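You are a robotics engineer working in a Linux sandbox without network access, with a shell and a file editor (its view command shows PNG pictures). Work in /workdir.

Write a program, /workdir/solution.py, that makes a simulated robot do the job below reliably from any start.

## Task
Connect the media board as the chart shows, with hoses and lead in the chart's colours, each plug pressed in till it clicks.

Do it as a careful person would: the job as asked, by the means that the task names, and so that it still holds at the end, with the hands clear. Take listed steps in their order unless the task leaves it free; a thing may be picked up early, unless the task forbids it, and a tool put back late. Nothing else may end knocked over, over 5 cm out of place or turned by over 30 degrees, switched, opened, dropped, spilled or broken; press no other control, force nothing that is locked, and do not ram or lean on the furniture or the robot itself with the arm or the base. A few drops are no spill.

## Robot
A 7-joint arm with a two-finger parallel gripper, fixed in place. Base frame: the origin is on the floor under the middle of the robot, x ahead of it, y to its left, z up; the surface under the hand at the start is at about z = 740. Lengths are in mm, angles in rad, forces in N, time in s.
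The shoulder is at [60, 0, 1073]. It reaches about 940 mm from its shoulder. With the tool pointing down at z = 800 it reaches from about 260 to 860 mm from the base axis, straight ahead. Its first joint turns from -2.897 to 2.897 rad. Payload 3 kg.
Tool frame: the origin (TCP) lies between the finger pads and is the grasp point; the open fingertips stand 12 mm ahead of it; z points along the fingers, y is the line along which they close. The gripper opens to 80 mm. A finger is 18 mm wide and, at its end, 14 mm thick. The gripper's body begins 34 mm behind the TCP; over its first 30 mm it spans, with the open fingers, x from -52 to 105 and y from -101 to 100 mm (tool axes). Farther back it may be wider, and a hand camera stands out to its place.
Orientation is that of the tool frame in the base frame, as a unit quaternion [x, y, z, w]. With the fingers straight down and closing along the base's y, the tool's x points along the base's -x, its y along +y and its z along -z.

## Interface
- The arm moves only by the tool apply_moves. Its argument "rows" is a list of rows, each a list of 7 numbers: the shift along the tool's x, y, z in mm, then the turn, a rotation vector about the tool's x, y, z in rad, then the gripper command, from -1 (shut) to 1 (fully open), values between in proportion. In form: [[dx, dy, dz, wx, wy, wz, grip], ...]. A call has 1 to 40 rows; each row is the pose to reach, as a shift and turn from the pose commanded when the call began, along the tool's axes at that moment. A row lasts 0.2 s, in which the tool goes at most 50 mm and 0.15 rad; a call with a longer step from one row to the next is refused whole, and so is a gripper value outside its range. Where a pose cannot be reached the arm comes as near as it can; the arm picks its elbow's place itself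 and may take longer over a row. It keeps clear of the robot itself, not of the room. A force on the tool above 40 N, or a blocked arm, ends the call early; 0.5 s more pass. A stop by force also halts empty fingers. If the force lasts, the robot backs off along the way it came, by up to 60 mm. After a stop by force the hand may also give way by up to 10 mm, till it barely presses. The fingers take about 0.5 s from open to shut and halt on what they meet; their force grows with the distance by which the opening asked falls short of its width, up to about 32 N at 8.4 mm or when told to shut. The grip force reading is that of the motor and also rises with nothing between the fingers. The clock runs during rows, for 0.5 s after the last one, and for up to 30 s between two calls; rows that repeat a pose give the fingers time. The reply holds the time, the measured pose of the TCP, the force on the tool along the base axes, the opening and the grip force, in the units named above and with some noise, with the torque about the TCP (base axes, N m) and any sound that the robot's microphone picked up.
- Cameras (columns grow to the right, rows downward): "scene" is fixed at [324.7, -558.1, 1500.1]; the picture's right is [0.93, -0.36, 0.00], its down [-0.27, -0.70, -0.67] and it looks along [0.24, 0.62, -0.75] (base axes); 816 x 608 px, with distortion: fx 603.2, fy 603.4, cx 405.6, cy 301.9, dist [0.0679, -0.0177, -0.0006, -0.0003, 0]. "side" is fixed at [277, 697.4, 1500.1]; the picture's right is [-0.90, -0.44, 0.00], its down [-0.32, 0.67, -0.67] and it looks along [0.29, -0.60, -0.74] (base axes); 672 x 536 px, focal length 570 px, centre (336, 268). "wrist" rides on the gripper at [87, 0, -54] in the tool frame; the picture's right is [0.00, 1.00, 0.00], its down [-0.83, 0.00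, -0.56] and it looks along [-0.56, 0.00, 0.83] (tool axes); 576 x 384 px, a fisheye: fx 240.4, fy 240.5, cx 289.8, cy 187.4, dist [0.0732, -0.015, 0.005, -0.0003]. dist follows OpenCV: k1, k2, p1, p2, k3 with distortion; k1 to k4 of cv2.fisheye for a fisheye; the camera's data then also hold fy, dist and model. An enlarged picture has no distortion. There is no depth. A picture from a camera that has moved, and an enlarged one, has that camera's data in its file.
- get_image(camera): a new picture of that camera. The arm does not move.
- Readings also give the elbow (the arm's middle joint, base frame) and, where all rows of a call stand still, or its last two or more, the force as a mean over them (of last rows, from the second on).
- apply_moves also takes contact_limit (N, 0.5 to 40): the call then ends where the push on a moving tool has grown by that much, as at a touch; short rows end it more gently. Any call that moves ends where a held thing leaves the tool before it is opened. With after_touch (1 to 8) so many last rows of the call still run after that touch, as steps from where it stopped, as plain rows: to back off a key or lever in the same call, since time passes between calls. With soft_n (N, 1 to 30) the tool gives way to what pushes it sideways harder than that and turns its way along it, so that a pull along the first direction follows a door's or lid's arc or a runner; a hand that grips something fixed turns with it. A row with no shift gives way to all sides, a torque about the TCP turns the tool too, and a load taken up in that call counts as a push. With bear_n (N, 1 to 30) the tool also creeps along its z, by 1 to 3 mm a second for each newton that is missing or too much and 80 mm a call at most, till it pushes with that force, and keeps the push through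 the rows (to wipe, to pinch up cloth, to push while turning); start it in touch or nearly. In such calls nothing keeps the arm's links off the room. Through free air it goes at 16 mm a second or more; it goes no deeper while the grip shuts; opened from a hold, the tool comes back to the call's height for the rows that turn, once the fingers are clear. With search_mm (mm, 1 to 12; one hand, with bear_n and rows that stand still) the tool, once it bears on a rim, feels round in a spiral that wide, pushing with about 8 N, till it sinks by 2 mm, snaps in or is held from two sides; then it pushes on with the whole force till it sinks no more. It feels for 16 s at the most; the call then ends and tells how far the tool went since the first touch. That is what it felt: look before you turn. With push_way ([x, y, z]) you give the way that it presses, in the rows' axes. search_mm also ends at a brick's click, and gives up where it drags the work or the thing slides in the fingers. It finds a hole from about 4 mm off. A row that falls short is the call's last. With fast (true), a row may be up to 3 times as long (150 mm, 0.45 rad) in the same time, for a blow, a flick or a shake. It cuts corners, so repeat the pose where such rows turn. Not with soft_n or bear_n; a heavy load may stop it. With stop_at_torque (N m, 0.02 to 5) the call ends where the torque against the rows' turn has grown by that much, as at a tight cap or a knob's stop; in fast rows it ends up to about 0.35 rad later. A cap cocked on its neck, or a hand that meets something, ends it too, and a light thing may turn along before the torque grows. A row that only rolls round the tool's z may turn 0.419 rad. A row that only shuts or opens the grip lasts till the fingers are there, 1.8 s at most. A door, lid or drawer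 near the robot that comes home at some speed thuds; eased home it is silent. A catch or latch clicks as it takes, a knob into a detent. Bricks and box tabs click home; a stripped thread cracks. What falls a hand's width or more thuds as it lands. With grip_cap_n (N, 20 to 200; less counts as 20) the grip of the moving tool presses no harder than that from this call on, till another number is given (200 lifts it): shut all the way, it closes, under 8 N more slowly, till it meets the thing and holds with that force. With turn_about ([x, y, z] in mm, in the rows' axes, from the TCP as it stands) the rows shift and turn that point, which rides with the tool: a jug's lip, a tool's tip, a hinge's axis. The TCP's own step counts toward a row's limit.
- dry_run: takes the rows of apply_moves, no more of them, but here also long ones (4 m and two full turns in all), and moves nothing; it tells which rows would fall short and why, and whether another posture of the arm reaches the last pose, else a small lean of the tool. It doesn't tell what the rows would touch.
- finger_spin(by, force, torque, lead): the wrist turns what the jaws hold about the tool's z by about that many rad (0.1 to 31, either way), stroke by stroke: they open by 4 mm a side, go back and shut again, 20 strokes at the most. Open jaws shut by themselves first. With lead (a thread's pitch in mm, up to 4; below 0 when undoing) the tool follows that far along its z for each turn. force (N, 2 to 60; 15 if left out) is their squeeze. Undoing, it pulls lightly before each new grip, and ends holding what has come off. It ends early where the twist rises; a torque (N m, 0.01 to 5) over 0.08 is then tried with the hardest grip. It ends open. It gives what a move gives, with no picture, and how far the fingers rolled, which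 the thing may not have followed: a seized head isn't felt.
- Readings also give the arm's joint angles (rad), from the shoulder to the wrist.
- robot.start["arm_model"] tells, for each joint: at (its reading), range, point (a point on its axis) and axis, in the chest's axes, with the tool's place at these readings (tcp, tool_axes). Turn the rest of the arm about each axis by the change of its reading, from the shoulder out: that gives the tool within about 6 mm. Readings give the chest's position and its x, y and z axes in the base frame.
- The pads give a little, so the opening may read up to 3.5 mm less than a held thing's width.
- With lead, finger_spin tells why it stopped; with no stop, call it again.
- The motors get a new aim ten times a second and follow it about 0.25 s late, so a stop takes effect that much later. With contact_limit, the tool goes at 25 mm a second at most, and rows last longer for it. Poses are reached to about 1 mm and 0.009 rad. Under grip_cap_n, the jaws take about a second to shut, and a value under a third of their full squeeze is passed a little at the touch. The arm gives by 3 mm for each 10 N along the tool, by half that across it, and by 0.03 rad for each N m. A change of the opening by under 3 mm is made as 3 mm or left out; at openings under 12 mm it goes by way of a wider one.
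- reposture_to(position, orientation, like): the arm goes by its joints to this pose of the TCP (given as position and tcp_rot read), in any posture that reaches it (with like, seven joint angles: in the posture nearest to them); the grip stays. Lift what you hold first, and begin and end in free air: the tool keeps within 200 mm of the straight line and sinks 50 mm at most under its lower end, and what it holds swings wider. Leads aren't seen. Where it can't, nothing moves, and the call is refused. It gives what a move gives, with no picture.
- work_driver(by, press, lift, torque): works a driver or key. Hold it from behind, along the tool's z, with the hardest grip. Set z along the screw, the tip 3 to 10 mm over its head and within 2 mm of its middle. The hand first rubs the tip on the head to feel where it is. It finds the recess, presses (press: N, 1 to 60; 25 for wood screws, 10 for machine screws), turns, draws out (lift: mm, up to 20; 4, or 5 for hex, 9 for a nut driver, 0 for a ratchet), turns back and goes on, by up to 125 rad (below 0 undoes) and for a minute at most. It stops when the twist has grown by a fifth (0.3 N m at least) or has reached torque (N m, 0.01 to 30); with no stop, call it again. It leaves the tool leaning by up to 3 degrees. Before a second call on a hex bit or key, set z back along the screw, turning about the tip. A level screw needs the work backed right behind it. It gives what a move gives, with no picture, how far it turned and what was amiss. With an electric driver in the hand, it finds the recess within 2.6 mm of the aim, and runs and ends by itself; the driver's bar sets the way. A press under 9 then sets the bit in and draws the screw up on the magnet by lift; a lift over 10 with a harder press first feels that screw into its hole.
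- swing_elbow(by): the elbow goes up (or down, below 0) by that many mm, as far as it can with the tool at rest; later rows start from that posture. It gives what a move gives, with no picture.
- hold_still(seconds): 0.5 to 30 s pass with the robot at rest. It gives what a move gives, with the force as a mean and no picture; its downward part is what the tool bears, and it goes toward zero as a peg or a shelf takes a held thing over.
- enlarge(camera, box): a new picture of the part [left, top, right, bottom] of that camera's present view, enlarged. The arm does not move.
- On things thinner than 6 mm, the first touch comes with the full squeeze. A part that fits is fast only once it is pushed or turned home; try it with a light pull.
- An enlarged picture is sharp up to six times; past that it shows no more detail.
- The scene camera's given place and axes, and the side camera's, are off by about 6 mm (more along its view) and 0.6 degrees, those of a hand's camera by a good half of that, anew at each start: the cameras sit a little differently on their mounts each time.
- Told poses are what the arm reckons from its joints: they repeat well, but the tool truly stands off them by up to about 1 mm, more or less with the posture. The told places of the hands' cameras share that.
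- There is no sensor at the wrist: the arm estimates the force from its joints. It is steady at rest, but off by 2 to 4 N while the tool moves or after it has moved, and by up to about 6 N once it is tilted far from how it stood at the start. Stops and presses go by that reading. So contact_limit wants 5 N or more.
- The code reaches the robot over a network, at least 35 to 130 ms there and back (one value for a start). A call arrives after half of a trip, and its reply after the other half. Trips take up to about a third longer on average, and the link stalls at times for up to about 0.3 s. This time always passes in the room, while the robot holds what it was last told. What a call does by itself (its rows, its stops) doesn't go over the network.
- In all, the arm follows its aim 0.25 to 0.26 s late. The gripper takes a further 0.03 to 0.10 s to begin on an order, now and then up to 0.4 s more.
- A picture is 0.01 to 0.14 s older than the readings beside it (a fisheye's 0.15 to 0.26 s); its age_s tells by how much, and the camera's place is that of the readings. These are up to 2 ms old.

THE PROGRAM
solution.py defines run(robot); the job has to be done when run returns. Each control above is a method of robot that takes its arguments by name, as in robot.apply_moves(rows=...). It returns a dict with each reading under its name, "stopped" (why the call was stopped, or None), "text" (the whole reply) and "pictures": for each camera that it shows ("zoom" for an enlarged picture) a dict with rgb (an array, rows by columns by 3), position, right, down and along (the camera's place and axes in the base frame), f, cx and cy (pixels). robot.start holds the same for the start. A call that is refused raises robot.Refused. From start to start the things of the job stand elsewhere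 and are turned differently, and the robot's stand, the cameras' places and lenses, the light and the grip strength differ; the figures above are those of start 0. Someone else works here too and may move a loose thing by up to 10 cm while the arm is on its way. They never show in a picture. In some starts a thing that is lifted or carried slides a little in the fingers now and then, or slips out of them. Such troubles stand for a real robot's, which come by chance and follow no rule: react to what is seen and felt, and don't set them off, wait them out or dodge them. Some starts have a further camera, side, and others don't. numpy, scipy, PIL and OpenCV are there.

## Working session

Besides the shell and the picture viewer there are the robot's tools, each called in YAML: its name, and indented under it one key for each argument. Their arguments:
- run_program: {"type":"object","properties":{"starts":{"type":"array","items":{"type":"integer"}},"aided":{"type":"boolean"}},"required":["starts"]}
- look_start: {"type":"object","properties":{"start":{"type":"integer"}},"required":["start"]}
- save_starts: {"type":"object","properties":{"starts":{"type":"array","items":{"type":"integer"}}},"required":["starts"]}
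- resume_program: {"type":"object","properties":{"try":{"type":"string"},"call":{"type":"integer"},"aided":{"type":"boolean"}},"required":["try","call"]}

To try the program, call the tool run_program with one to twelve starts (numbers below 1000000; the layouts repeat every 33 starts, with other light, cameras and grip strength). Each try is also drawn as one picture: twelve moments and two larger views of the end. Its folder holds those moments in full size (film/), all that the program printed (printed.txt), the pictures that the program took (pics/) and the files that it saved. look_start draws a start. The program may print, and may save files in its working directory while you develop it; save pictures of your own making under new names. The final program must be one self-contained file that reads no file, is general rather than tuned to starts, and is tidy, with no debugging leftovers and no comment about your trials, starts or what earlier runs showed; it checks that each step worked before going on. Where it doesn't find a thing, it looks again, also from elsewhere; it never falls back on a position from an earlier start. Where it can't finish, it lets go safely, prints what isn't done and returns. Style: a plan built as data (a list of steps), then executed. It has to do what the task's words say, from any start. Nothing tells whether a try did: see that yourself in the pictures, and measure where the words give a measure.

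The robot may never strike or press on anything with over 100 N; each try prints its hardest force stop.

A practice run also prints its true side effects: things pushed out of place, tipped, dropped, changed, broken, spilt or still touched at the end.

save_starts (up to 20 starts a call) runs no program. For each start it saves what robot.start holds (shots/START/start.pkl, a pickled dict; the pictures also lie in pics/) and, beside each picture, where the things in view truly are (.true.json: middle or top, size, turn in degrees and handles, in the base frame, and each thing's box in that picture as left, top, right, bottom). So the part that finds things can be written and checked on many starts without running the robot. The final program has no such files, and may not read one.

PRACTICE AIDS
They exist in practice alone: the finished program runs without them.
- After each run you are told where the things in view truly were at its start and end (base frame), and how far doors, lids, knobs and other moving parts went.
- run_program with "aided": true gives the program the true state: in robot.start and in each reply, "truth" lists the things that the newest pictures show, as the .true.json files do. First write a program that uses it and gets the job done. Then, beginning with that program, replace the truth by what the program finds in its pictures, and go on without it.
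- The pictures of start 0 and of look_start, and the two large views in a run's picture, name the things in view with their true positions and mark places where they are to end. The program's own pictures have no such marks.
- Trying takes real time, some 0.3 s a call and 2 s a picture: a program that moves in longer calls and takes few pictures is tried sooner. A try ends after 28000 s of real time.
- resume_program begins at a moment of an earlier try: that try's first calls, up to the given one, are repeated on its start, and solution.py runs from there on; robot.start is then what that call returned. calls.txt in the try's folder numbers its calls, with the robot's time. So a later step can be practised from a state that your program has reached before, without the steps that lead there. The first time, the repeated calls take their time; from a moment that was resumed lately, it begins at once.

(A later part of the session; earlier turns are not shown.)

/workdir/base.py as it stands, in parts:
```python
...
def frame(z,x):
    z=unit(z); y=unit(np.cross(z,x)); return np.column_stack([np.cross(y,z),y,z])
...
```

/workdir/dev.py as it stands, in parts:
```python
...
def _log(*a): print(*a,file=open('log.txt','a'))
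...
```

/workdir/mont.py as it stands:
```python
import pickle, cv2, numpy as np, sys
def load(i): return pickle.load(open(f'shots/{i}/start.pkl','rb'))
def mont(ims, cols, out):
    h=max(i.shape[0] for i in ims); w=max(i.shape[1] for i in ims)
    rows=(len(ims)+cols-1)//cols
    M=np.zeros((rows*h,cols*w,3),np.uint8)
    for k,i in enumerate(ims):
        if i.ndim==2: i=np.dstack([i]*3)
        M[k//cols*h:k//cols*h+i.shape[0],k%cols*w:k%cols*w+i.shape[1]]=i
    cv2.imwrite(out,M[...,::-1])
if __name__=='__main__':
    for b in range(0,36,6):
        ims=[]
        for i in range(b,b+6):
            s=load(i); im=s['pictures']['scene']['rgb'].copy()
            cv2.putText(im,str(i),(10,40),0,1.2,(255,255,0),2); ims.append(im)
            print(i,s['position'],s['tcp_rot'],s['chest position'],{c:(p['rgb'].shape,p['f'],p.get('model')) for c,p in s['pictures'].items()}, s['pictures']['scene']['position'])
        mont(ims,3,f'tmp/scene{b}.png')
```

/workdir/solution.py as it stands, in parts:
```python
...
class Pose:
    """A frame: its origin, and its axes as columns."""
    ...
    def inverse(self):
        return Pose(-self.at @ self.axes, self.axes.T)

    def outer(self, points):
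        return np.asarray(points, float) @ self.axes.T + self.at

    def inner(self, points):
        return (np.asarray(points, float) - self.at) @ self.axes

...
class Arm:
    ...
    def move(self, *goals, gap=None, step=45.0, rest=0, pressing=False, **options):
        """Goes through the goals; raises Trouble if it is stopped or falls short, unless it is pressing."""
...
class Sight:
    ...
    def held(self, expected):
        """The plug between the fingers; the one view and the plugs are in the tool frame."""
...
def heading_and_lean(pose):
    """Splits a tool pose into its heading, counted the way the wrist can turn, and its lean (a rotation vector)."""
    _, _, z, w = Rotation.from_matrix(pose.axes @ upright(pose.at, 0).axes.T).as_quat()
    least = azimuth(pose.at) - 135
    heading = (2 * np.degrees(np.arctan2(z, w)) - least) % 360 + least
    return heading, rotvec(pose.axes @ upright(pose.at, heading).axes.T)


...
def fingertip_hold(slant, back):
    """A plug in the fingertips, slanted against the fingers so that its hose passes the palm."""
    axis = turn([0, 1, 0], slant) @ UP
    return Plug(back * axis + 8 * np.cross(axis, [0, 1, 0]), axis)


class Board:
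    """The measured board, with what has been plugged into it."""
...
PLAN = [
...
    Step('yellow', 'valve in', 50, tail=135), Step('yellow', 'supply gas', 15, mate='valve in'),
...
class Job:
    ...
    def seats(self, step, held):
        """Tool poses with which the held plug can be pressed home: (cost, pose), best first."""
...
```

```bash
cd /workdir && cat src/60_room.py src/70_job.py dev.py lib.py m.py
```

```text
# ---------------------------------------------------------------- room for the hand

SEATED = SOCKET_TOP + BODY_HALF
OPEN_GAP = 26.0


def hand_boxes(gap):
    """The hand as boxes in the tool frame, the six of the fingers first: their bounds and their axes."""
    g = gap / 2
    fingers = [(-9, 9, g, g + 14, -6, 12), (-10, 10, g, g + 20, -18, -6), (-11, 11, g, g + 27, -34, -18)]
    fingers += [(x0, x1, -y1, -y0, z0, z1) for x0, x1, y0, y1, z0, z1 in fingers]
    body = [(-19, 19, -101, 101, -55, -34), (-25, 25, -101, 101, -80, -55), (-32, 32, -101, 101, -105, -80),
            (-52, -25, -21, 21, -82, -46), (-50, 50, -50, 50, -260, -108)]
    camera = [(26, 54, -13, 13, -117, -91), (-27, 26, -5, 5, -110, -88)]
    axes = [np.eye(3)] * len(fingers + body) + [turn([0, 1, 0], -34)] * len(camera)
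    return np.array(fingers + body + camera, float).reshape(-1, 3, 2), np.array(axes)


def hand_distances(points, gap):
    """The distance of each tool-frame point from each box of the hand; it is negative inside."""
    bounds, axes = hand_boxes(gap)
    points = (points @ axes).swapaxes(0, 1)
    beyond = np.maximum(bounds[:, :, 0] - points, points - bounds[:, :, 1])
    return norm(np.maximum(beyond, 0)) + np.minimum(beyond.max(-1), 0)


def bow(one, other, count=40):
    """The likely course of a hose between two plugs."""
    t = np.linspace(0, 1, count)[:, None]
    for reach in range(20, 260, 10):
        knots = one.collar, one.collar - reach * one.axis, other.collar - reach * other.axis, other.collar
        curve = sum(weight * t ** n * (1 - t) ** (3 - n) * knots[n] for n, weight in enumerate((1, 3, 3, 1)))
        if norm(np.diff(curve, axis=0)).sum() > HOSE_LENGTH:
            break
    return curve


def heading_and_lean(pose):
    """Splits a tool pose into its heading, counted the way the wrist can turn, and its lean (a rotation vector)."""
    _, _, z, w = Rotation.from_matrix(pose.axes @ upright(pose.at, 0).axes.T).as_quat()
    least = azimuth(pose.at) - 135
    heading = (2 * np.degrees(np.arctan2(z, w)) - least) % 360 + least
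    return heading, rotvec(pose.axes @ upright(pose.at, heading).axes.T)


def blend(one, other, part):
    """A pose between two others, turning the way that keeps the wrist off its stops."""
    heading, lean = (a + (b - a) * part for a, b in zip(heading_and_lean(one), heading_and_lean(other)))
    pose = upright(one.at + (other.at - one.at) * part, heading)
    return Pose(pose.at, Rotation.from_rotvec(lean).as_matrix() @ pose.axes)


def holding(held, at, axis, closing):
    """The tool pose that puts a held plug (tool frame) at a place and axis, the fingers closing along a direction."""
    def frame(origin, first, second):
        third = unit(np.cross(first, second))
        return Pose(origin, np.column_stack([first, np.cross(third, first), third]))
    return frame(at, axis, closing) @ frame(held.at, held.axis, [0, 1, 0]).inverse()


def fingertip_hold(slant, back):
    """A plug in the fingertips, slanted against the fingers so that its hose passes the palm."""
    axis = turn([0, 1, 0], slant) @ UP
    return Plug(back * axis + 8 * np.cross(axis, [0, 1, 0]), axis)


class Board:
    """The measured board, with what has been plugged into it."""

    def __init__(self, frame):
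        self.frame = frame
        self.seated = {}
        self.hoses = {}
        layers = [(PLATE, PLATE_TOP), *itertools.product(BLOCKS.values(), (BLOCK_TOP, BLOCK_TOP - 13))]
        faces = [grid(np.linspace(x0, x1, (x1 - x0) // 7), np.linspace(y0, y1, (y1 - y0) // 7), [top]).reshape(-1, 3)
                 for (x0, x1, y0, y1), top in layers]
        rims = [socket_points() + 9.7 * toward(angle) for angle in range(0, 360, 45)]
        self.solid = frame.outer(np.vstack(faces + rims))

    def mouth(self, socket):
        return self.frame.outer([*SOCKETS[socket], SOCKET_TOP])

    def plug_in(self, socket):
        return Plug(self.mouth(socket) + BODY_HALF * UP, -UP)

    def toward(self, degrees):
        return self.frame.axes @ toward(degrees)

    def height_over(self, points):
        """How far points are over the bench, plate or block under them."""
        x, y, z = np.moveaxis(self.frame.inner(points), -1, 0)
        top = np.zeros_like(z)
        for (x0, x1, y0, y1), level in [(PLATE, PLATE_TOP), *((block, BLOCK_TOP) for block in BLOCKS.values())]:
            top = np.where((x > x0) & (x < x1) & (y > y0) & (y < y1), level, top)
        return z - top

    def unlikely(self, at, axis):
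        """A penalty for loose plugs that would be sunk in something, afloat, or pointing upward."""
        low = np.minimum(self.height_over(at) - 7, self.height_over(at + TIP_END * axis) - 2)
        return 0.02 * np.maximum(0, -1.5 - low) + 0.04 * ramp(low, 2, 12) + 0.1 * ramp(axis[:, 2], 0.05, 0.6)

    def clearance(self, pose, gap):
        """How far the fingers, and the rest of the hand, are from anything hard. The fingers may near the bench."""
        plugs = [self.mouth(socket) + height * UP + 7 * toward(angle)
                 for socket in self.seated for height in (12, 24, 34) for angle in (0, 90, 180, 270)]
        points = pose.inner(np.vstack([self.solid, *plugs]))
        points = points[(np.abs(points[:, 1]) < 125) & (points[:, 2] < 35) & (np.abs(points[:, 0] - 30) < 105)]
        apart = hand_distances(points, gap).min(0, initial=22.0)
        bounds, axes = hand_boxes(gap)
        corners = np.array([list(itertools.product(*box)) for box in bounds]) @ axes.transpose(0, 2, 1)
        x, y, z = np.moveaxis(self.frame.inner(pose.outer(corners)), -1, 0)
        chart = np.maximum(0.9 * (92 + 0.49 * z - x), z - 275)
        neighbours = np.maximum(np.minimum(y - BENCH[2], BENCH[3] + 90 - y), z - np.where(y < 0, 170, 90))
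        z[:6] += 5
        apart = np.minimum(apart, np.minimum(z, np.minimum(chart, neighbours)).min(1))
        return apart[:6].min(), apart[6:].min()

    def hose_clearance(self, pose, gap, but=None):
        """How far the hand is from the hoses that stand on the board."""
        curves = [curve for socket, curve in self.hoses.items() if socket != but]
        return hand_distances(pose.inner(np.vstack(curves)), gap).min() - 3 if curves else np.inf


# ---------------------------------------------------------------- the job

@dataclass
class Step:
    """One plug to press in. Directions are azimuths in the board's frame."""
    colour: str
    socket: str
    heading: float
    tail: float = None
    mate: str = None


PLAN = [
    Step('blue', 'supply cold', 45, tail=132), Step('blue', 'filter in', 53, mate='supply cold'),
    Step('red', 'switch out', 67, tail=150), Step('red', 'supply warm', 15, mate='switch out'),
    Step('black', 'supply alarm', 48, tail=135), Step('black', 'switch sig', 5, mate='supply alarm'),
    Step('yellow', 'valve in', 50, tail=135), Step('yellow', 'supply gas', 15, mate='valve in'),
    Step('blue', 'torch cold', 63, tail=152), Step('blue', 'filter out', 35, mate='torch cold'),
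    Step('red', 'switch in', 43, tail=132), Step('yellow', 'torch gas', 58, tail=145),
    Step('red', 'torch warm', 40, mate='switch in'), Step('yellow', 'valve out', 15, mate='torch gas'),
]
LOOKING_HEIGHT = 245.0


def shortfall(value, wanted):
    return max(0.0, wanted - value)


class Job:
    def __init__(self, robot):
        self.robot = robot
        self.arm = Arm(robot)
        self.board = None

    def find_board(self):
        arm = self.arm
        fit, frame = max((spot_board(View(picture)) for picture in self.robot.start['pictures'].values()),
                         key=lambda found: found[0])
        stations = [(600, 100), (550, 350), (550, -200)]
        if frame:
            stations.insert(0, frame.at[:2] - 110 * unit(frame.at[:2]))
        for x, y in stations:
            arm.move(upright([x, y, BENCH_HEIGHT + 350], 0), rest=2)
            fit, frame = spot_board(arm.overview())
            if fit > 0.5 and self.measure_board(frame):
                return
        raise Trouble('the board was not found')

    def measure_board(self, frame):
        sightings = []
        for place, heading, lean, target in (((-70, -190, 200), 70, 0, -115), ((-70, -115, 170), 0, 22, -115),
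                                             ((-50, -20, 200), -50, 0, -115), ((-50, 20, 200), 60, 0, 115),
                                             ((-130, 115, 190), 0, -12, 115), ((-90, 190, 200), -50, 0, 115)):
            pose = upright(place, heading)
            pose = frame @ Pose(pose.at, turn([0, 1, 0], lean) @ pose.axes)
            if not self.arm.reaches(pose):
                pose = frame @ upright(place, heading)
            self.arm.move(pose, rest=2)
            view = self.arm.look(frame.outer([0, target, SOCKET_TOP]), 115)
            sightings += [(view, socket, view.project(ring)) for socket, ring in name_rings(ring_centres(view, frame), frame)]
        if len(sightings) < 24:
            return False
        mount, frame, misfit = adjust_board(sightings, frame)
        if misfit > 1.0:
            return False
        self.arm.mount, self.board = mount, Board(frame)
        return True

    def route(self, begin, goal, gap):
        """A way for the empty hand between two poses, as low as is clear."""
        board = self.board
        count = int(max(3, norm(goal.at - begin.at) / 35, abs(heading_and_lean(goal)[0] - heading_and_lean(begin)[0]) / 18))
        direct = [blend(begin, goal, part) for part in np.linspace(0, 1, count + 1)]
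        for height in (0, 120, 170, 220, 270):
            way = [pose.shifted(UP * shortfall(pose.at[2], board.frame.at[2] + height)) for pose in direct]
            if all(min(board.clearance(pose, gap)) > 15 and board.hose_clearance(pose, gap) > 22 for pose in way[1:-1]):
                break
        return way + [goal]

    def travel(self, goal, **options):
        self.arm.move(*self.route(self.arm.aim, goal, OPEN_GAP), **options)

    def views_of(self, target, radius, stations=((-85, 100), (-85, -100))):
        """Wrist pictures of a place from stations given along and across the line from the robot to it."""
        heading = azimuth(target)
        places = [target + turn(UP, heading) @ [*station, 0] for station in stations]
        views = []
        for place in sorted(places, key=lambda place: norm(place - self.arm.pose.at)):
            place = np.clip(norm(place[:2]), 380, 770) * unit(place[:2])
            self.travel(upright([*place, self.board.frame.at[2] + LOOKING_HEIGHT], heading), gap=80, rest=2)
            views.append(self.arm.look(target, radius))
        return views

    def seats(self, step, held):
        """Tool poses with which the held plug can be pressed home: (cost, pose), best first."""
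        board = self.board
        rated = []
        for off, lean in itertools.product(sorted(range(-36, 37, 3), key=abs), (0, 2.5, 5)):
            if len(rated) > 4 and abs(off) > min(cost for cost, _ in rated) + 10:
                break
            closing = board.toward(step.heading + off + 90)
            axis = turn(closing, lean) @ -UP
            pose = holding(held, board.plug_in(step.socket).at - 18 * (UP + axis), axis, closing)
            fingers, hand = board.clearance(pose, 22)
            if min(fingers, hand) > 1.5:
                rated.append((abs(off) + 3 * lean + 2 * shortfall(hand, 6)
                              + shortfall(board.hose_clearance(pose, 22, step.mate), 3), pose))
        return sorted(rated, key=lambda seat: seat[0])

    def grasps(self, plug, clutter=None):
        """Ways to take a plug: (cost, tool pose, plug in the tool frame)."""
        level = unit(np.cross(plug.axis, UP))
        found = []
        for (slant, back), roll in itertools.product(((40, 8), (43, 8.5), (47, 8.5)), range(-60, 61, 6)):
            held = fingertip_hold(slant, back)
            pose = holding(held, plug.at, plug.axis, turn(plug.axis, roll) @ level)
            fingers, hand = self.board.clearance(pose, OPEN_GAP)
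            if fingers < 1.5 or hand < 3 or min(self.board.clearance(self.above(pose, 30), OPEN_GAP)) < 2:
                continue
            cost = (abs(roll) / 4 + (slant - 40) + 3 * shortfall(fingers, 5) + 2 * shortfall(hand, 9)
                    + shortfall(self.board.hose_clearance(pose, OPEN_GAP), 0))
            found.append((cost, pose, held))
        return sorted(found, key=lambda grasp: grasp[0])

    @staticmethod
    def above(pose, distance):
        """The pose drawn back as steeply as the plane between the fingers allows."""
        closing = pose.axes[:, 1]
        return pose.shifted(distance * unit(UP - closing[2] * closing))

    def first_way(self, step, grasp, held, seat):
        """Lifts a hose off the bench by one plug, sets its tail down again and brings the plug over the socket."""
        board = self.board
        bench = board.frame.at[2]

        def hanging(place, height, trail):
            return holding(held, np.array([*place[:2], bench + height]), unit(-trail - UP), np.cross(UP, trail))
        lying = -unit(grasp.axes @ held.axis * [1, 1, 0])
        tail = board.toward(step.tail)
        mouth = board.mouth(step.socket)
        lifted = hanging(grasp.at + 120 * lying, 250, lying)
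        arrived = hanging(mouth + 120 * tail, 250, tail)
        way = [self.above(grasp, 25), blend(grasp, lifted, 0.5).shifted(25 * UP - 25 * lying)]
        way += [blend(lifted, arrived, part) for part in np.linspace(0, 1, 7)]
        landed = hanging(mouth + 105 * tail, 170, tail)
        over = seat.shifted(40 * UP)
        return way + [blend(landed, over, part) for part in np.linspace(0, 1, 5)]

    def second_way(self, step, grasp, held, seat):
        """Swings the free plug round its seated mate and brings it over the socket."""
        board = self.board
        over = seat.shifted(40 * UP)
        lifted = self.above(grasp, 40)
        pivot = board.frame.inner(board.mouth(step.mate))
        ends = board.frame.inner([lifted.at, over.at]) - pivot
        way = [lifted]
        for part in np.linspace(0, 1, 7):
            angle = np.interp(part, [0, 1], [azimuth(end) % 360 for end in ends])
            place = pivot + np.interp(part, [0, 1], norm(ends[:, :2])) * toward(angle)
            way.append(Pose(board.frame.outer([*place[:2], 135 if part else 100]), blend(lifted, over, part).axes))
        return way + [over]

    def way(self, step, grasp, held, seat):
        return (self.second_way if step.mate else self.first_way)(step, grasp, held, seat)

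    def find_first(self, step):
        board = self.board
        zones = sorted((260, -30, -330), key=lambda y: abs(y - (300 if SOCKETS[step.socket][1] > 0 else -300)))
        for y in zones:
            views = self.views_of(board.frame.outer([-180, y, 0]), 165)
            plugs = Sight(views, step.colour).plugs(board.frame, (-300, y - 170, 5), (-30, y + 170, 17), board.unlikely)
            self.note('plugs', views, plugs, step)
            options = [(grasp[0], plug) for plug in plugs if plug.fit > 0.58 for grasp in self.grasps(plug)[:1]]
            if options:
                return min(options, key=lambda option: option[0])[1], views
        raise Trouble('no plug')

    def find_second(self, step):
        board = self.board
        middle = board.frame.inner(board.hoses[step.mate][-1]) * [1, 1, 0]
        views = self.views_of(board.frame.outer(middle + 25 * UP), 110)
        plugs = Sight(views, step.colour).plugs(board.frame, middle + (-90, -90, 5), middle + (90, 90, 65), board.unlikely)
        self.note('plugs', views, plugs, step)
        for plug in plugs:
            out = plug.at - board.mouth(step.mate)
            if plug.fit > 0.5 and norm(out) < 250 and unit(out) @ plug.axis > 0.3 and plug.axis[2] < -0.2:
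                board.hoses[step.mate] = bow(board.plug_in(step.mate), plug)
                return plug, views
        raise Trouble('no plug')

    def take(self, step, plug, views):
        arm = self.arm
        for _, grasp, held in self.grasps(plug)[:8]:
            seats = self.seats(step, held)
            hover = self.above(grasp, 70)
            if seats and arm.reaches(*self.route(arm.aim, hover, OPEN_GAP)[::2], grasp, *self.way(step, grasp, held, seats[0][1])):
                break
            self.note('unreachable')
        else:
            raise Trouble('the plug cannot be taken')
        self.travel(hover, gap=OPEN_GAP, rest=2)
        views = [*views, arm.look(plug.at, 55)]
        seen = Sight(views, step.colour).refine(plug, self.board.unlikely)
        self.note('plugs', views, [seen], step)
        grasp = holding(held, seen.at, seen.axis, grasp.axes[:, 1])
        arm.move(self.above(grasp, 22))
        arm.move(grasp, step=6, contact_limit=10, pressing=True)
        self.note('down', grasp)
        arm.move(arm.aim, gap=0)
        if not 11 < arm.gap < 17:
            raise Trouble('the plug is not in the fingers')
        return grasp, held, seats[0][1]

    def plug_in_hand(self, step, held):
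        """Measures where the plug sits in the fingers."""
        arm = self.arm
        view = arm.look(arm.pose.outer(held.at + 3 * held.axis), 33)
        view.pose = arm.eye @ arm.mount
        seen = Sight([view], step.colour).held(held)
        self.note('held', view, seen, held, step)
        return seen

    def press(self, seat):
        """Presses the held plug toward its seat; tells whether it clicked."""
        arm = self.arm
        rim = seat.shifted((TIP_END - BODY_HALF) * UP)
        arm.move(rim.shifted(7 * UP), step=15)
        arm.move(rim.shifted(3 * UP))
        for depth in (7, 18, 22, 25, 28):
            reply = arm.move(rim.shifted(-depth * UP), step=3, rest=1, pressing=True)
            self.note('press', rim, depth, reply)
            clicked = 'snap' in reply['text']
            on_rim = arm.pose.at[2] > rim.at[2] - 2 and arm.force[2] > 9
            if clicked or on_rim or reply['stopped'] or arm.force[2] > 31:
                break
        arm.move(arm.pose, step=4, pressing=True)
        return clicked

    def connect(self, step):
        arm, board = self.arm, self.board
        grasp, held, seat = self.take(step, *(self.find_second(step) if step.mate else self.find_first(step)))
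        arm.move(*self.way(step, grasp, held, seat), step=30, rest=2)
        for attempt in range(3):
            held = self.plug_in_hand(step, held)
            seat = self.seats(step, held)[0][1]
            self.note('seat', azimuth(seat.axes[:, 1]) - 90, np.degrees(seat.axes @ held.axis), np.array(board.clearance(seat, 22)))
            if self.press(seat):
                break
            self.plug_in_hand(step, held)
            arm.move(seat.shifted(25 * UP), step=5, rest=2)
        else:
            raise Trouble('no click')
        self.plug_in_hand(step, Plug(arm.pose.inner(board.plug_in(step.socket).at), -UP @ arm.pose.axes))
        board.seated[step.socket] = step.colour
        if step.mate:
            board.hoses[step.mate] = bow(board.plug_in(step.mate), board.plug_in(step.socket))
        else:
            tail = board.toward(step.tail)
            resting = Plug(board.mouth(step.socket) + 195 * tail - 32 * UP, unit(tail - UP))
            board.hoses[step.socket] = bow(board.plug_in(step.socket), resting)
        arm.move(arm.aim, gap=22, pressing=True)
        back = arm.aim.shifted(-70 * arm.aim.axes[:, 2])
        arm.move(back, back.shifted(20 * UP - 50 * back.axes[:, 2]))
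        self.note('done', step)

    def note(self, *what):
        pass


def run(robot):
    job = Job(robot)
    job.find_board()
    job.note('board')
    for step in PLAN:
        job.connect(step)


# ---- development hooks
import pickle as _pk, time as _tm
np.set_printoptions(suppress=True,precision=1,linewidth=200)
_N=[0]; _T0=_tm.time()
def _save(v,**kw):
    _pk.dump(dict(lens=v.lens,at=v.pose.at,axes=v.pose.axes,**kw),open('v%03d.pkl'%_N[0],'wb')); v.n=_N[0]; _N[0]+=1; return v
_look=Arm.look; _over=Arm.overview; _read=Arm.read
Arm.look=lambda s,t,r:_save(_look(s,t,r),target=t,radius=r,tcp=s.pose.at,R=s.pose.axes,time=s.time)
Arm.overview=lambda s:_save(_over(s),tcp=s.pose.at,R=s.pose.axes,time=s.time)
def _rd(s,r): s.time=r['time']; s.reply=r; return _read(s,r)
Arm.read=_rd
def u8(a): return np.ascontiguousarray((np.clip(a,0,1)*255).astype(np.uint8))
def crop(v,p,r=42,size=220,lead=False,txt=''):
    ray=unit(p.at-v.pose.at); a=unit(np.cross(v.pose.axes[:,1],ray)); b=np.cross(ray,a); g=np.linspace(-r,r,size)
    im=u8(v.sample(p.at+g[None,:,None]*a+g[:,None,None]*b))
    s=unit(np.cross(p.axis,ray)); m=np.cross(p.axis,s); t,c,h=LEAD_RADII if lead else HOSE_RADII
    def px(X):
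        d=X-v.pose.at; d=d/(d@ray)[:,None]*norm(p.at-v.pose.at); return ((np.c_[d@a,d@b]+r)/(2*r)*(size-1)*16).astype(np.int32)
    for t0,t1,R in [(-36,COLLAR_END,h),(COLLAR_END,-BODY_HALF,c),(-BODY_HALF,BODY_HALF,BODY_RADIUS),(BODY_HALF,TIP_END,t)]:
        for sg in (-1,1): cv2.polylines(im,[px(np.array([p.at+k*p.axis+sg*R*s for k in (t0,t1)]))],False,(0,255,0),1,cv2.LINE_AA,4)
    an=np.linspace(0,6.283,20)[:,None]
    for k,R in [(-BODY_HALF,BODY_RADIUS),(BODY_HALF,BODY_RADIUS),(TIP_END,t-1.6)]: cv2.polylines(im,[px(p.at+k*p.axis+R*(np.cos(an)*s+np.sin(an)*m))],False,(0,255,0),1,cv2.LINE_AA,4)
    cv2.putText(im,txt or '%.2f v%d'%(p.fit,getattr(v,'n',-1)),(2,12),0,.45,(255,0,255),1); return im

_CR=[]
def _extra(r): return [l for l in r['text'].split(chr(10)) if not l.startswith(('time','posit','tcp_rot','contact_f','wrist_t','finger_g','grip_f','joint','elbow','chest','mean f'))]
def _reaches(s,*g):
    s.dry=s.robot.dry_run(rows=s.rows(g))['text']; s.dryn=len(g); return 'every row is in reach' in s.dry
Arm.reaches=_reaches
def _sheet():
    n=(len(_CR)+8)//9*9; ims=_CR+[_CR[0]*0]*(n-len(_CR)); cv2.imwrite('crops.png',np.vstack([np.hstack(ims[i:i+9]) for i in range(0,n,9)])[...,::-1])
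def _log(*a): print(*a,file=open('log.txt','a'))
SIDE=True
def _note(job,kind,*a):
    arm=job.arm; B=job.board; t='%5.1f'%arm.time
    if kind=='board':
        _pk.dump((B.frame.at,B.frame.axes,(arm.mount.at,arm.mount.axes)),open('board.pkl','wb')); _log(t,'board',B.frame.at,arm.mount.at)
    elif kind=='plugs':
        V,P,st=a; _log(t,' plugs',st.colour,[v.n for v in V],' | '.join('%.2f %s %d %d'%(p.fit,B.frame.inner(p.at),azimuth(p.axis),np.degrees(np.arcsin(p.axis[2]))) for p in P[:4]))
        if P: _CR.append(crop(V[-1],P[0],size=200,lead=st.colour=='black')); _sheet()
    elif kind=='held':
        v,s,h,st=a; n=np.cross(h.axis,[0,1,0]); d=s.tip-h.tip
        _log(t,' held v%d fit %.2f tip along %.1f n %.1f y %.1f pitch %.1f gap %.1f'%(v.n,s.fit,d@h.axis,d@n,d[1],np.degrees(s.axis@n),arm.gap),arm.joints); _CR.append(crop(v,s,r=30,size=200,lead=st.colour=='black')); _sheet()
    elif kind=='down': _log(t,' down err',arm.pose.at-a[0].at,arm.force,_extra(arm.reply),arm.joints)
    elif kind=='press': _log(t,' press',a[1],arm.pose.at-a[0].at,arm.force,arm.gap,_extra(a[2]))
    elif kind=='unreachable': _log(t,' unreachable',arm.dryn,arm.dry[:300])
    elif kind=='done':
        _log(t,'DONE',a[0].socket,'wall %d'%(_tm.time()-_T0))
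        if SIDE:
            v=View(job.robot.start['pictures']['side']); c=v.project(B.frame.outer([-60,SOCKETS[a[0].socket][1]*.8,70])); h=260*v.lens['f']/norm(B.frame.at-v.pose.at); H,W=v.rgb.shape[:2]
            p=job.robot.enlarge(camera='side',box=[int(max(0,c[0]-h)),int(max(0,c[1]-h*.75)),int(min(W,c[0]+h)),int(min(H,c[1]+h*.75))])['pictures']['zoom']; cv2.imwrite('s%02d.png'%len(B.seated),p['rgb'][...,::-1])
    else: _log(t,kind,*a)
Job.note=_note

_run=run
def run(robot):
    import traceback
    try: _run(robot)
    except Exception: _log(traceback.format_exc()[-700:])
import glob,pickle,time,sys,json
exec(compile(''.join(open(f).read() for f in sorted(glob.glob('/workdir/src/*.py'))),'all','exec'))
from mont import mont,load
np.set_printoptions(suppress=True,precision=2,linewidth=160)
def u8(a): return np.ascontiguousarray((np.clip(a,0,1)*255).astype(np.uint8))
def lv(run,n):
    d=pickle.load(open(f'/workdir/runs/{run}/v{n:03d}.pkl','rb')); v=View(d['lens']); v.pose=Pose(d['at'],d['axes']); v.d=d; v.n=n; return v
def lb(run):
    a,R,s=pickle.load(open(f'/workdir/runs/{run}/board.pkl','rb')); return Pose(a,R)
def crop(v,p,r=42,size=220,lead=False,txt=''):
    ray=unit(p.at-v.pose.at); a=unit(np.cross(v.pose.axes[:,1],ray)); b=np.cross(ray,a); g=np.linspace(-r,r,size)
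    im=u8(v.sample(p.at+g[None,:,None]*a+g[:,None,None]*b))
    s=unit(np.cross(p.axis,ray)); m=np.cross(p.axis,s); t,c,h=LEAD_RADII if lead else HOSE_RADII
    def px(X):
        d=X-v.pose.at; d=d/(d@ray)[:,None]*norm(p.at-v.pose.at); return ((np.c_[d@a,d@b]+r)/(2*r)*(size-1)*16).astype(np.int32)
    for t0,t1,R in [(-36,COLLAR_END,h),(COLLAR_END,-BODY_HALF,c),(-BODY_HALF,BODY_HALF,BODY_RADIUS),(BODY_HALF,TIP_END,t)]:
        for sg in (-1,1): cv2.polylines(im,[px(np.array([p.at+k*p.axis+sg*R*s for k in (t0,t1)]))],False,(0,255,0),1,cv2.LINE_AA,4)
    an=np.linspace(0,6.283,20)[:,None]
    for k,R in [(-BODY_HALF,BODY_RADIUS),(BODY_HALF,BODY_RADIUS),(TIP_END,t-1.6)]: cv2.polylines(im,[px(p.at+k*p.axis+R*(np.cos(an)*s+np.sin(an)*m))],False,(0,255,0),1,cv2.LINE_AA,4)
    cv2.putText(im,txt or '%.2f v%d'%(p.fit,getattr(v,'n',-1)),(2,12),0,.45,(255,0,255),1); return im
import sys, cv2
from mont import mont
# m.py out cols scale files...
out,cols,sc=sys.argv[1],int(sys.argv[2]),float(sys.argv[3])
ims=[]
for f in sys.argv[4:]:
    im=cv2.imread(f)[...,::-1]
    if sc>10: s=sc/max(im.shape[:2])
    else: s=sc
    im=cv2.resize(im,None,fx=s,fy=s,interpolation=cv2.INTER_AREA if s<1 else cv2.INTER_CUBIC)
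    cv2.putText(im,f.split('/')[-1][:-4],(4,14),0,0.5,(0,255,0),1); ims.append(im)
mont(ims,cols,out)
```

```bash
cd /workdir && ls runs/013_start0 runs/013_start0/film && cat runs/013_start0/log.txt && cat runs/013_start0/calls.txt | cut -c1-150 && cat kin.py mont.py
```

```text
runs/013_start0:
board.pkl
calls.txt
crops.png
film
film.png
log.txt
pics
printed.txt
s01.png
solution.py
v000.pkl
v001.pkl
v002.pkl
v003.pkl
v004.pkl
v005.pkl
v006.pkl
v007.pkl
v008.pkl
v009.pkl
v010.pkl
v011.pkl
v012.pkl
v013.pkl

runs/013_start0/film:
00_0s.png
01_5s.png
02_12s.png
03_17s.png
04_22s.png
05_28s.png
06_33s.png
07_44s.png
08_50s.png
09_55s.png
10_60s.png
11_65s.png
 22.2 board [745.1  90.6 740.2] [ 1.1 -0.5  4.9]
 28.0  plugs blue [7, 8] 0.69 [-108.2  341.4    7.5] 87 -1
 33.4  plugs blue [7, 8, 9] 0.72 [-107.6  341.8    6.7] 88 0
 36.1  down err [-0.4 -0.7  0. ] [ 2.3  1.3 -0.5] [] [0.3 1.  0.3 1.6 1.2 0.5 1. ]
 49.7  held v10 fit 0.58 tip along -0.1 n -0.7 y 0.4 pitch 0.2 gap 13.9 [-0.1  0.9  0.5  1.7  0.3 -0.  -0.9]
 49.7 seat 42.09059235120793 [ -0.   -0.  -57.3] [6.9 5.3]
 53.6  press 7 [-0.1  0.  -4. ] [-0.4  0.8  3.5] 13.9 []
 55.2  press 18 [-0.4  0.1 -8.5] [-3.   0.3 15.3] 13.9 []
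 56.4  press 22 [ -0.2   0.1 -13.3] [-3.4  1.1 12.7] 13.9 ['heard: snap']
 57.5  held v11 fit 0.46 tip along -0.1 n -0.2 y 0.2 pitch 4.8 gap 13.9 [-0.1  1.   0.5  1.6  0.3 -0.1 -1. ]
 60.2 DONE supply cold wall 99
 64.7  plugs blue [12, 13] 
Traceback (most recent call last):
  File "solution.py", line 971, in run
    try: _run(robot)
         ~~~~^^^^^^^
  File "solution.py", line 911, in run
    job.connect(step)
    ~~~~~~~~~~~^^^^^^
  File "solution.py", line 877, in connect
    grasp, held, seat = self.take(step, *(self.find_second(step) if step.mate else self.find_first(step)))
                                          ~~~~~~~~~~~~~~~~^^^^^^
  File "solution.py", line 825, in find_second
    raise Trouble('no plug')
<run_path>.Trouble: no plug

1 1.7 s apply_moves
2 1.8 s get_image
3 1.9 s dry_run
4 4.9 s apply_moves
5 5.0 s enlarge
6 5.5 s dry_run
7 8.5 s apply_moves
8 8.5 s enlarge
9 9.0 s dry_run
10 11.6 s apply_moves
11 11.7 s enlarge
12 12.1 s dry_run
13 16.1 s apply_moves
14 16.2 s enlarge
15 16.7 s dry_run
16 19.3 s apply_moves
17 19.4 s enlarge
18 19.8 s dry_run
19 22.2 s apply_moves
20 22.3 s enlarge
21 25.9 s apply_moves
22 26.0 s enlarge
23 28.0 s apply_moves
24 28.1 s enlarge
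25 28.8 s dry_run
26 33.4 s apply_moves
27 33.5 s enlarge
28 34.6 s apply_moves
29 36.1 s apply_moves
30 37.1 s apply_moves
31 43.7 s apply_moves
32 49.7 s apply_moves
33 49.8 s enlarge
34 51.0 s apply_moves
35 51.8 s apply_moves
36 53.6 s apply_moves
37 55.2 s apply_moves
38 56.4 s apply_moves
39 57.5 s apply_moves
40 57.6 s enlarge
41 58.8 s apply_moves
42 60.2 s apply_moves
43 60.2 s enlarge
44 62.5 s apply_moves
45 62.5 s enlarge
46 64.7 s apply_moves
47 64.8 s enlarge
import numpy as np, pickle
from scipy.spatial.transform import Rotation as Rot
class Kin:
    def __init__(s,start):
        m=start['arm_model']; o=np.array(start['chest position'])
        s.at=np.array(m['at']); s.lo,s.hi=np.array(m['range']).T; s.pt=np.array(m['point'])+o
        s.ax=np.array(m['axis']); s.ax/=np.linalg.norm(s.ax,axis=1)[:,None]; s.tcp=np.array(m['tcp'])+o; s.R0=Rot.from_matrix(np.array(m['tool_axes']).T).as_matrix()
    def fk(s,q):
        q=np.atleast_2d(q); n=len(q); R=np.tile(np.eye(3),(n,1,1)); t=np.zeros((n,3)); P=[];A=[]
        for j in range(7):
            P.append(R@s.pt[j]+t); A.append(R@s.ax[j])
            R=R@Rot.from_rotvec(np.outer(q[:,j]-s.at[j],s.ax[j])).as_matrix(); t=P[-1]-R@s.pt[j]
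        return R@s.tcp+t,R@s.R0,np.stack(P,1),np.stack(A,1)
    def ik(s,p,R,q,it=60):
        q=np.array(np.atleast_2d(q),float)
        for _ in range(it):
            x,Rq,P,A=s.fk(q); e=np.c_[(p-x)/300,Rot.from_matrix(R@Rq.transpose(0,2,1)).as_rotvec()]
            J=np.concatenate([np.cross(A,x[:,None]-P)/300,A],2).transpose(0,2,1)
            dq=(J.transpose(0,2,1)@np.linalg.solve(J@J.transpose(0,2,1)+1e-3*np.eye(6),e[...,None]))[...,0]
            dq*=np.minimum(1,.4/(abs(dq).max(1,keepdims=True)+1e-9)); q=np.clip(q+dq,s.lo,s.hi)
        return q,np.linalg.norm(e,axis=1)
import pickle, cv2, numpy as np, sys
def load(i): return pickle.load(open(f'shots/{i}/start.pkl','rb'))
def mont(ims, cols, out):
    h=max(i.shape[0] for i in ims); w=max(i.shape[1] for i in ims)
    rows=(len(ims)+cols-1)//cols
    M=np.zeros((rows*h,cols*w,3),np.uint8)
    for k,i in enumerate(ims):
        if i.ndim==2: i=np.dstack([i]*3)
        M[k//cols*h:k//cols*h+i.shape[0],k%cols*w:k%cols*w+i.shape[1]]=i
    cv2.imwrite(out,M[...,::-1])
if __name__=='__main__':
    for b in range(0,36,6):
        ims=[]
        for i in range(b,b+6):
            s=load(i); im=s['pictures']['scene']['rgb'].copy()
            cv2.putText(im,str(i),(10,40),0,1.2,(255,255,0),2); ims.append(im)
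            print(i,s['position'],s['tcp_rot'],s['chest position'],{c:(p['rgb'].shape,p['f'],p.get('model')) for c,p in s['pictures'].items()}, s['pictures']['scene']['position'])
        mont(ims,3,f'tmp/scene{b}.png')
```

View /workdir/runs/013_start0/film.png

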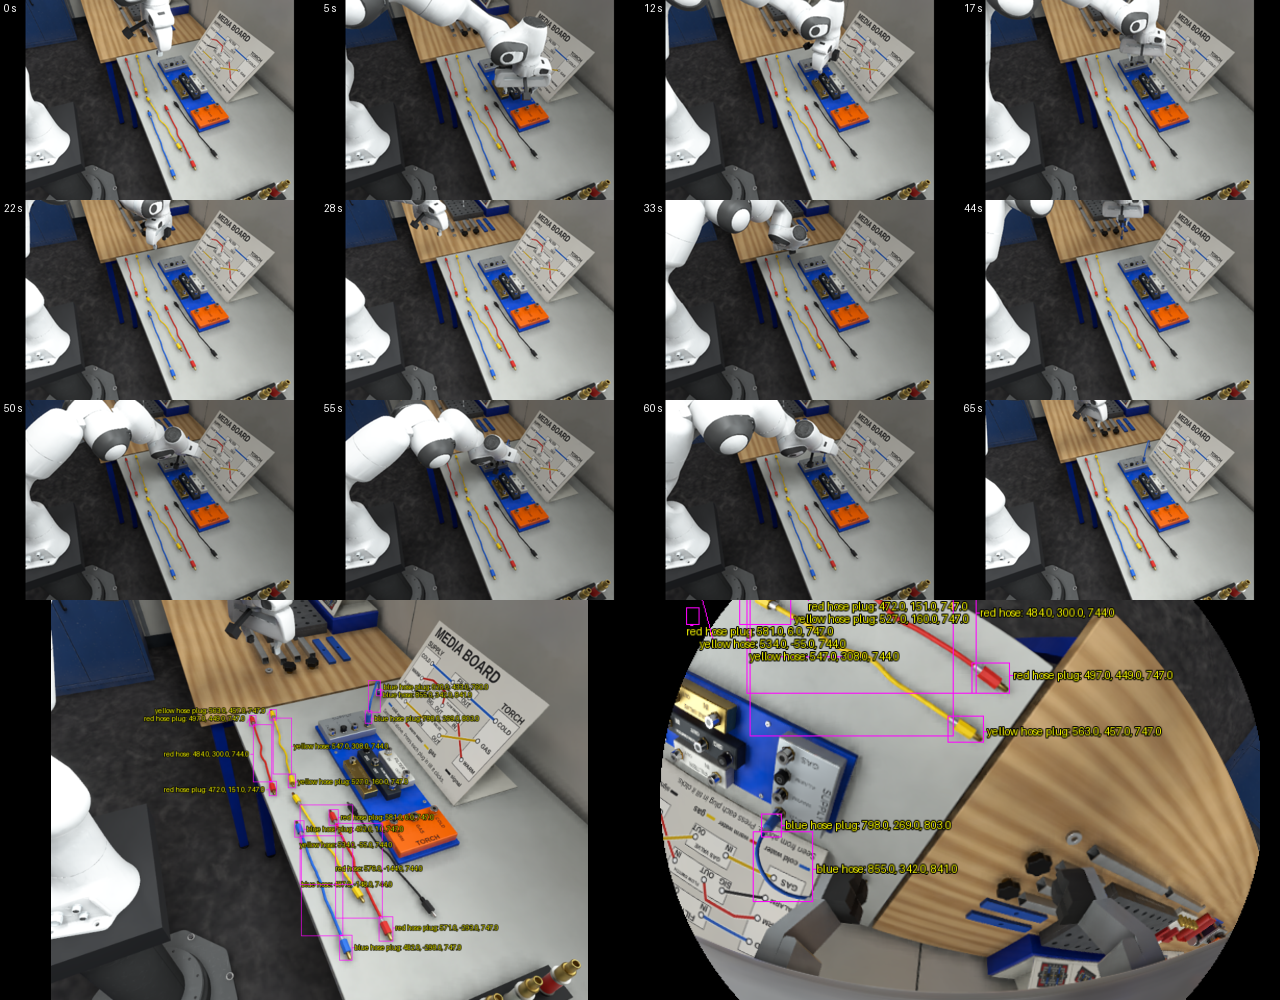

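View /workdir/start0/pics/000_scene.png

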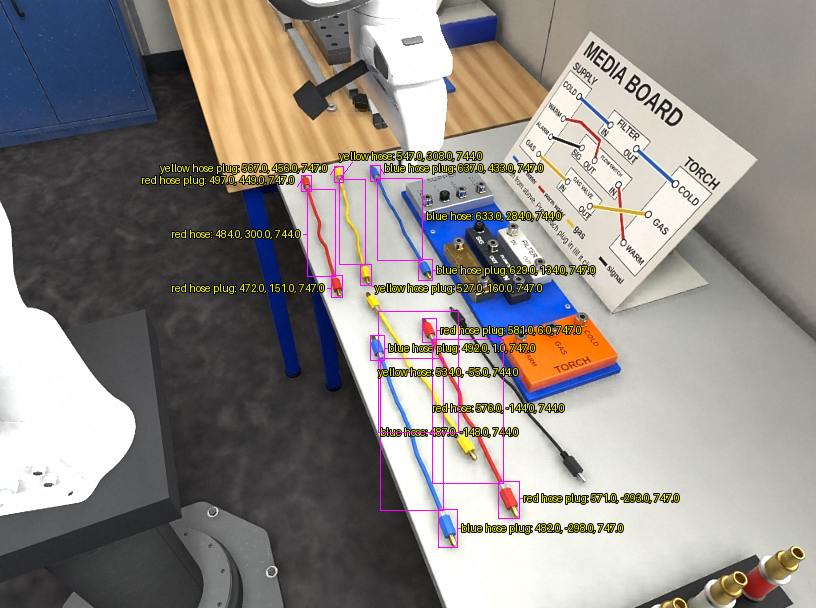

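```bash
cd /workdir && ls runs/013_start5/film runs/013_start12/film && grep -n "apply" runs/013_start5/calls.txt | tail -14 | head -8 && grep -n "apply" runs/013_start12/calls.txt | tail -14 | head -8; python3 m.py tmp/a.png 2 800 runs/013_start0/film/07_44s.png runs/013_start0/s01.png runs/013_start5/film/07* runs/013_start12/film/07*
```

```text
runs/013_start12/film:
00_0s.png
01_6s.png
02_13s.png
03_18s.png
04_24s.png
05_30s.png
06_41s.png
07_47s.png
08_53s.png
09_58s.png
10_64s.png
11_68s.png

runs/013_start5/film:
00_0s.png
01_5s.png
02_12s.png
03_17s.png
04_23s.png
05_29s.png
06_34s.png
07_45s.png
08_51s.png
09_56s.png
10_62s.png
11_67s.png
29:29 37.3 s apply_moves
30:30 38.3 s apply_moves
31:31 45.0 s apply_moves
32:32 51.2 s apply_moves
34:34 52.5 s apply_moves
35:35 53.3 s apply_moves
36:36 54.9 s apply_moves
37:37 56.5 s apply_moves
29:29 38.9 s apply_moves
30:30 40.7 s apply_moves
31:31 47.3 s apply_moves
32:32 53.1 s apply_moves
34:34 54.4 s apply_moves
35:35 55.2 s apply_moves
36:36 56.9 s apply_moves
37:37 58.5 s apply_moves
```

View /workdir/tmp/a.png

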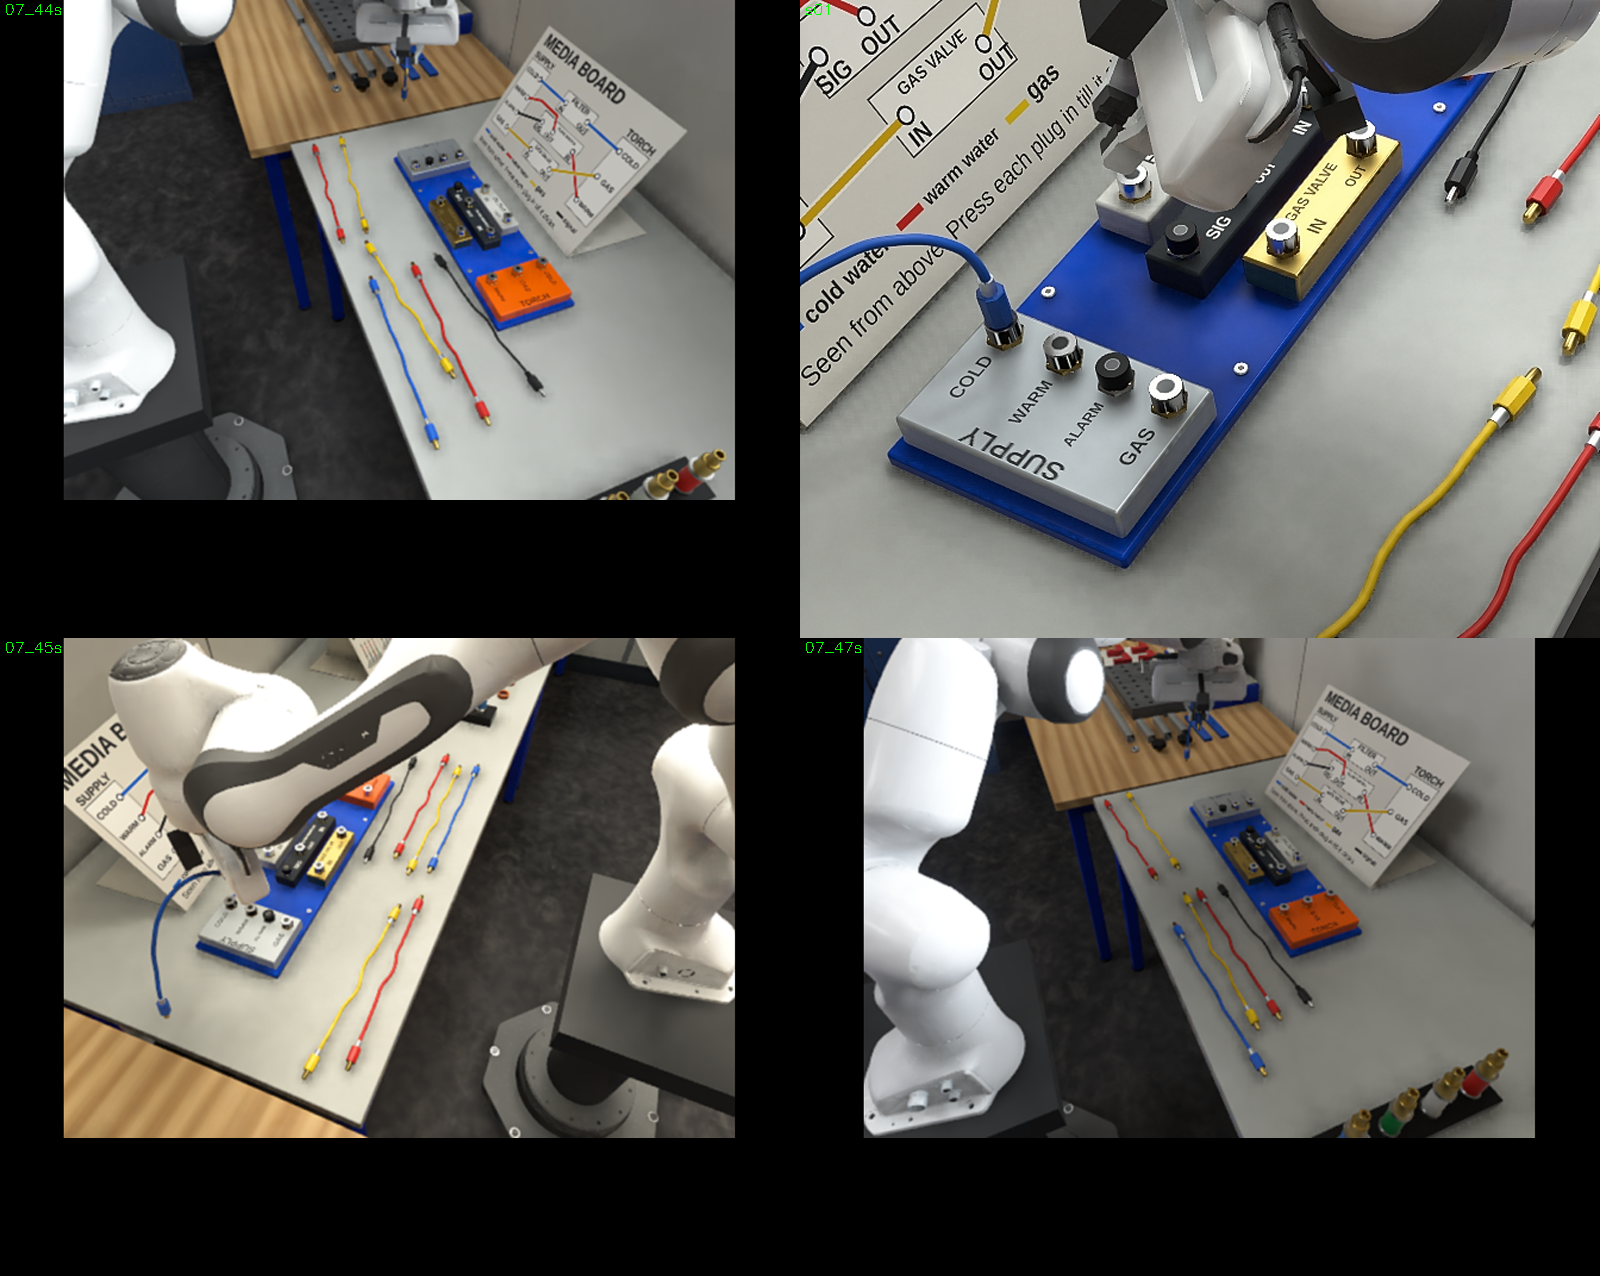

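```bash
cd /workdir && cat > e1.py <<'EOF'

def restore(robot,run):
    st=_pk.load(open('/workdir/shots/%s/start.pkl'%run.split('start')[1],'rb'))
    robot.start['pictures']=st['pictures']
    job=Job(robot); a=job.arm
    p0=Pose(np.array(st['position'],float),Rotation.from_quat(st['tcp_rot']).as_matrix()); a.eye=p0.inverse()@a.wrist.told
    at,R,(ma,mR)=_pk.load(open('/workdir/runs/%s/board.pkl'%run,'rb'))
    job.board=Board(Pose(at,R)); a.mount=Pose(ma,mR); return job
def run(robot):
    job=restore(robot,'013_start0'); arm=job.arm; B=job.board; arm.grip=-1
    step=PLAN[0]; held=fingertip_hold(43,8.5); seat=job.seats(step,held)[0][1]
    way=job.way(step,arm.pose,held,seat)
    for i,p in enumerate(way):
        arm.move(p,step=30)
        if i>=6:
            r=robot.get_image(camera='side'); cv2.imwrite('w%02d.png'%i,r['pictures']['side']['rgb'][...,::-1])
            T=[t for t in r['truth']] if isinstance(r['truth'],list) else r['truth']
            if i==6: _log(str(T)[:600])
            pl=[B.frame.inner(t.get('middle',t.get('top'))) for t in T if t['name']=='blue hose plug']
            _log(i,'held',B.frame.inner(arm.pose.outer(held.at)),arm.pose.axes@held.axis,'%d'%heading_and_lean(arm.pose)[0],pl)
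_r2=run
def run(robot):
    import traceback
    try: _r2(robot)
    except Exception: _log(traceback.format_exc()[-700:])
EOF
cat src/*.py dev.py e1.py > solution.py; grep -n truth exp2.py base.py | head; head -c 600 shots/0/pics/*side.true.json
```

```text
base.py:37:        pickle.dump(dict(p,tcp=s.pm,R=s.Rm,truth=rep.get('truth')),open(name+'.pkl','wb'))
base.py:39:        s.truth=rep.get('truth'); s.rep=rep
{"time_s": 0.0, "things": [{"name": "blue hose", "centre": [487.0, -148.0, 744.0], "corners": [[483.0, -276.0, 747.0], [483.0, -276.0, 747.0], [492.0, -20.0, 747.0], [492.0, -20.0, 747.0]], "top_z": 747.0, "box": [401, 168, 450, 243]}, {"name": "blue hose plug", "centre": [492.0, 1.0, 747.0], "size": [15.0, 15.0, 47.0], "yaw": 177.0, "tilt": 90, "foot_top_z": [740.0, 755.0], "box": [389, 242, 403, 262]}, {"name": "blue hose plug", "centre": [482.0, -298.0, 747.0], "size": [15.0, 15.0, 47.0], "yaw": 176.0, "tilt": 90, "foot_top_z": [740.0, 755.0], "box": [447, 156, 458, 171]}, {"name": "blue ho
```

```bash
cd /workdir && sed -i "s/t.get('middle',t.get('top'))/t['centre']/" e1.py && cat src/*.py dev.py e1.py > solution.py
```

```text
(no output)
```

resume_program:
  try: "013_start0"
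  call: 30
  aided: true

```text
start 0: the program ran to its end; ended at 58 s after 22 calls; force stops 0; side effects: mb blue1 a is still touched; picture: runs/014_start0/film.png
truly, at the start (base frame, mm): blue hose middle [487.0, -148.0, 744.0]; blue hose plug middle [492.0, 1.0, 747.0], turned 177.0 degrees; blue hose plug middle [482.0, -298.0, 747.0], turned 176.0 degrees; blue hose middle [633.0, 284.0, 744.0]; blue hose plug middle [637.0, 433.0, 747.0], turned 177.0 degrees; blue hose plug middle [629.0, 134.0, 747.0], turned 177.0 degrees; red hose middle [484.0, 300.0, 744.0]; red hose plug middle [497.0, 449.0, 747.0], turned 177.0 degrees; red hose plug middle [472.0, 151.0, 747.0], turned 176.0 degrees; red hose middle [576.0, -144.0, 744.0]; red hose plug middle [581.0, 6.0, 747.0], turned -180.0 degrees; red hose plug middle [571.0, -293.0, 747.0], turned 179.0 degrees; yellow hose middle [547.0, 308.0, 744.0]; yellow hose plug middle [567.0, 456.0, 747.0], turned 173.0 degrees; yellow hose plug middle [527.0, 160.0, 747.0], turned 172.0 degrees; yellow hose middle [534.0, -55.0, 744.0]
truly, at the end (base frame, mm): blue hose middle [487.0, -148.0, 744.0]; blue hose plug middle [492.0, 1.0, 747.0], turned 177.0 degrees; blue hose plug middle [482.0, -298.0, 747.0], turned 176.0 degrees; blue hose middle [849.0, 341.0, 865.0]; blue hose plug middle [798.0, 269.0, 843.0], turned 41.0 degrees; blue hose plug middle [896.0, 420.0, 762.0], turned 67.0 degrees; red hose middle [484.0, 300.0, 744.0]; red hose plug middle [497.0, 449.0, 747.0], turned 177.0 degrees; red hose plug middle [472.0, 151.0, 747.0], turned 176.0 degrees; red hose middle [576.0, -144.0, 744.0]; red hose plug middle [581.0, 6.0, 747.0], turned -180.0 degrees;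 red hose plug middle [571.0, -293.0, 747.0], turned 179.0 degrees; yellow hose middle [547.0, 308.0, 744.0]; yellow hose plug middle [567.0, 456.0, 747.0], turned 173.0 degrees; yellow hose plug middle [527.0, 160.0, 747.0], turned 172.0 degrees; yellow hose middle [534.0, -55.0, 744.0]
```

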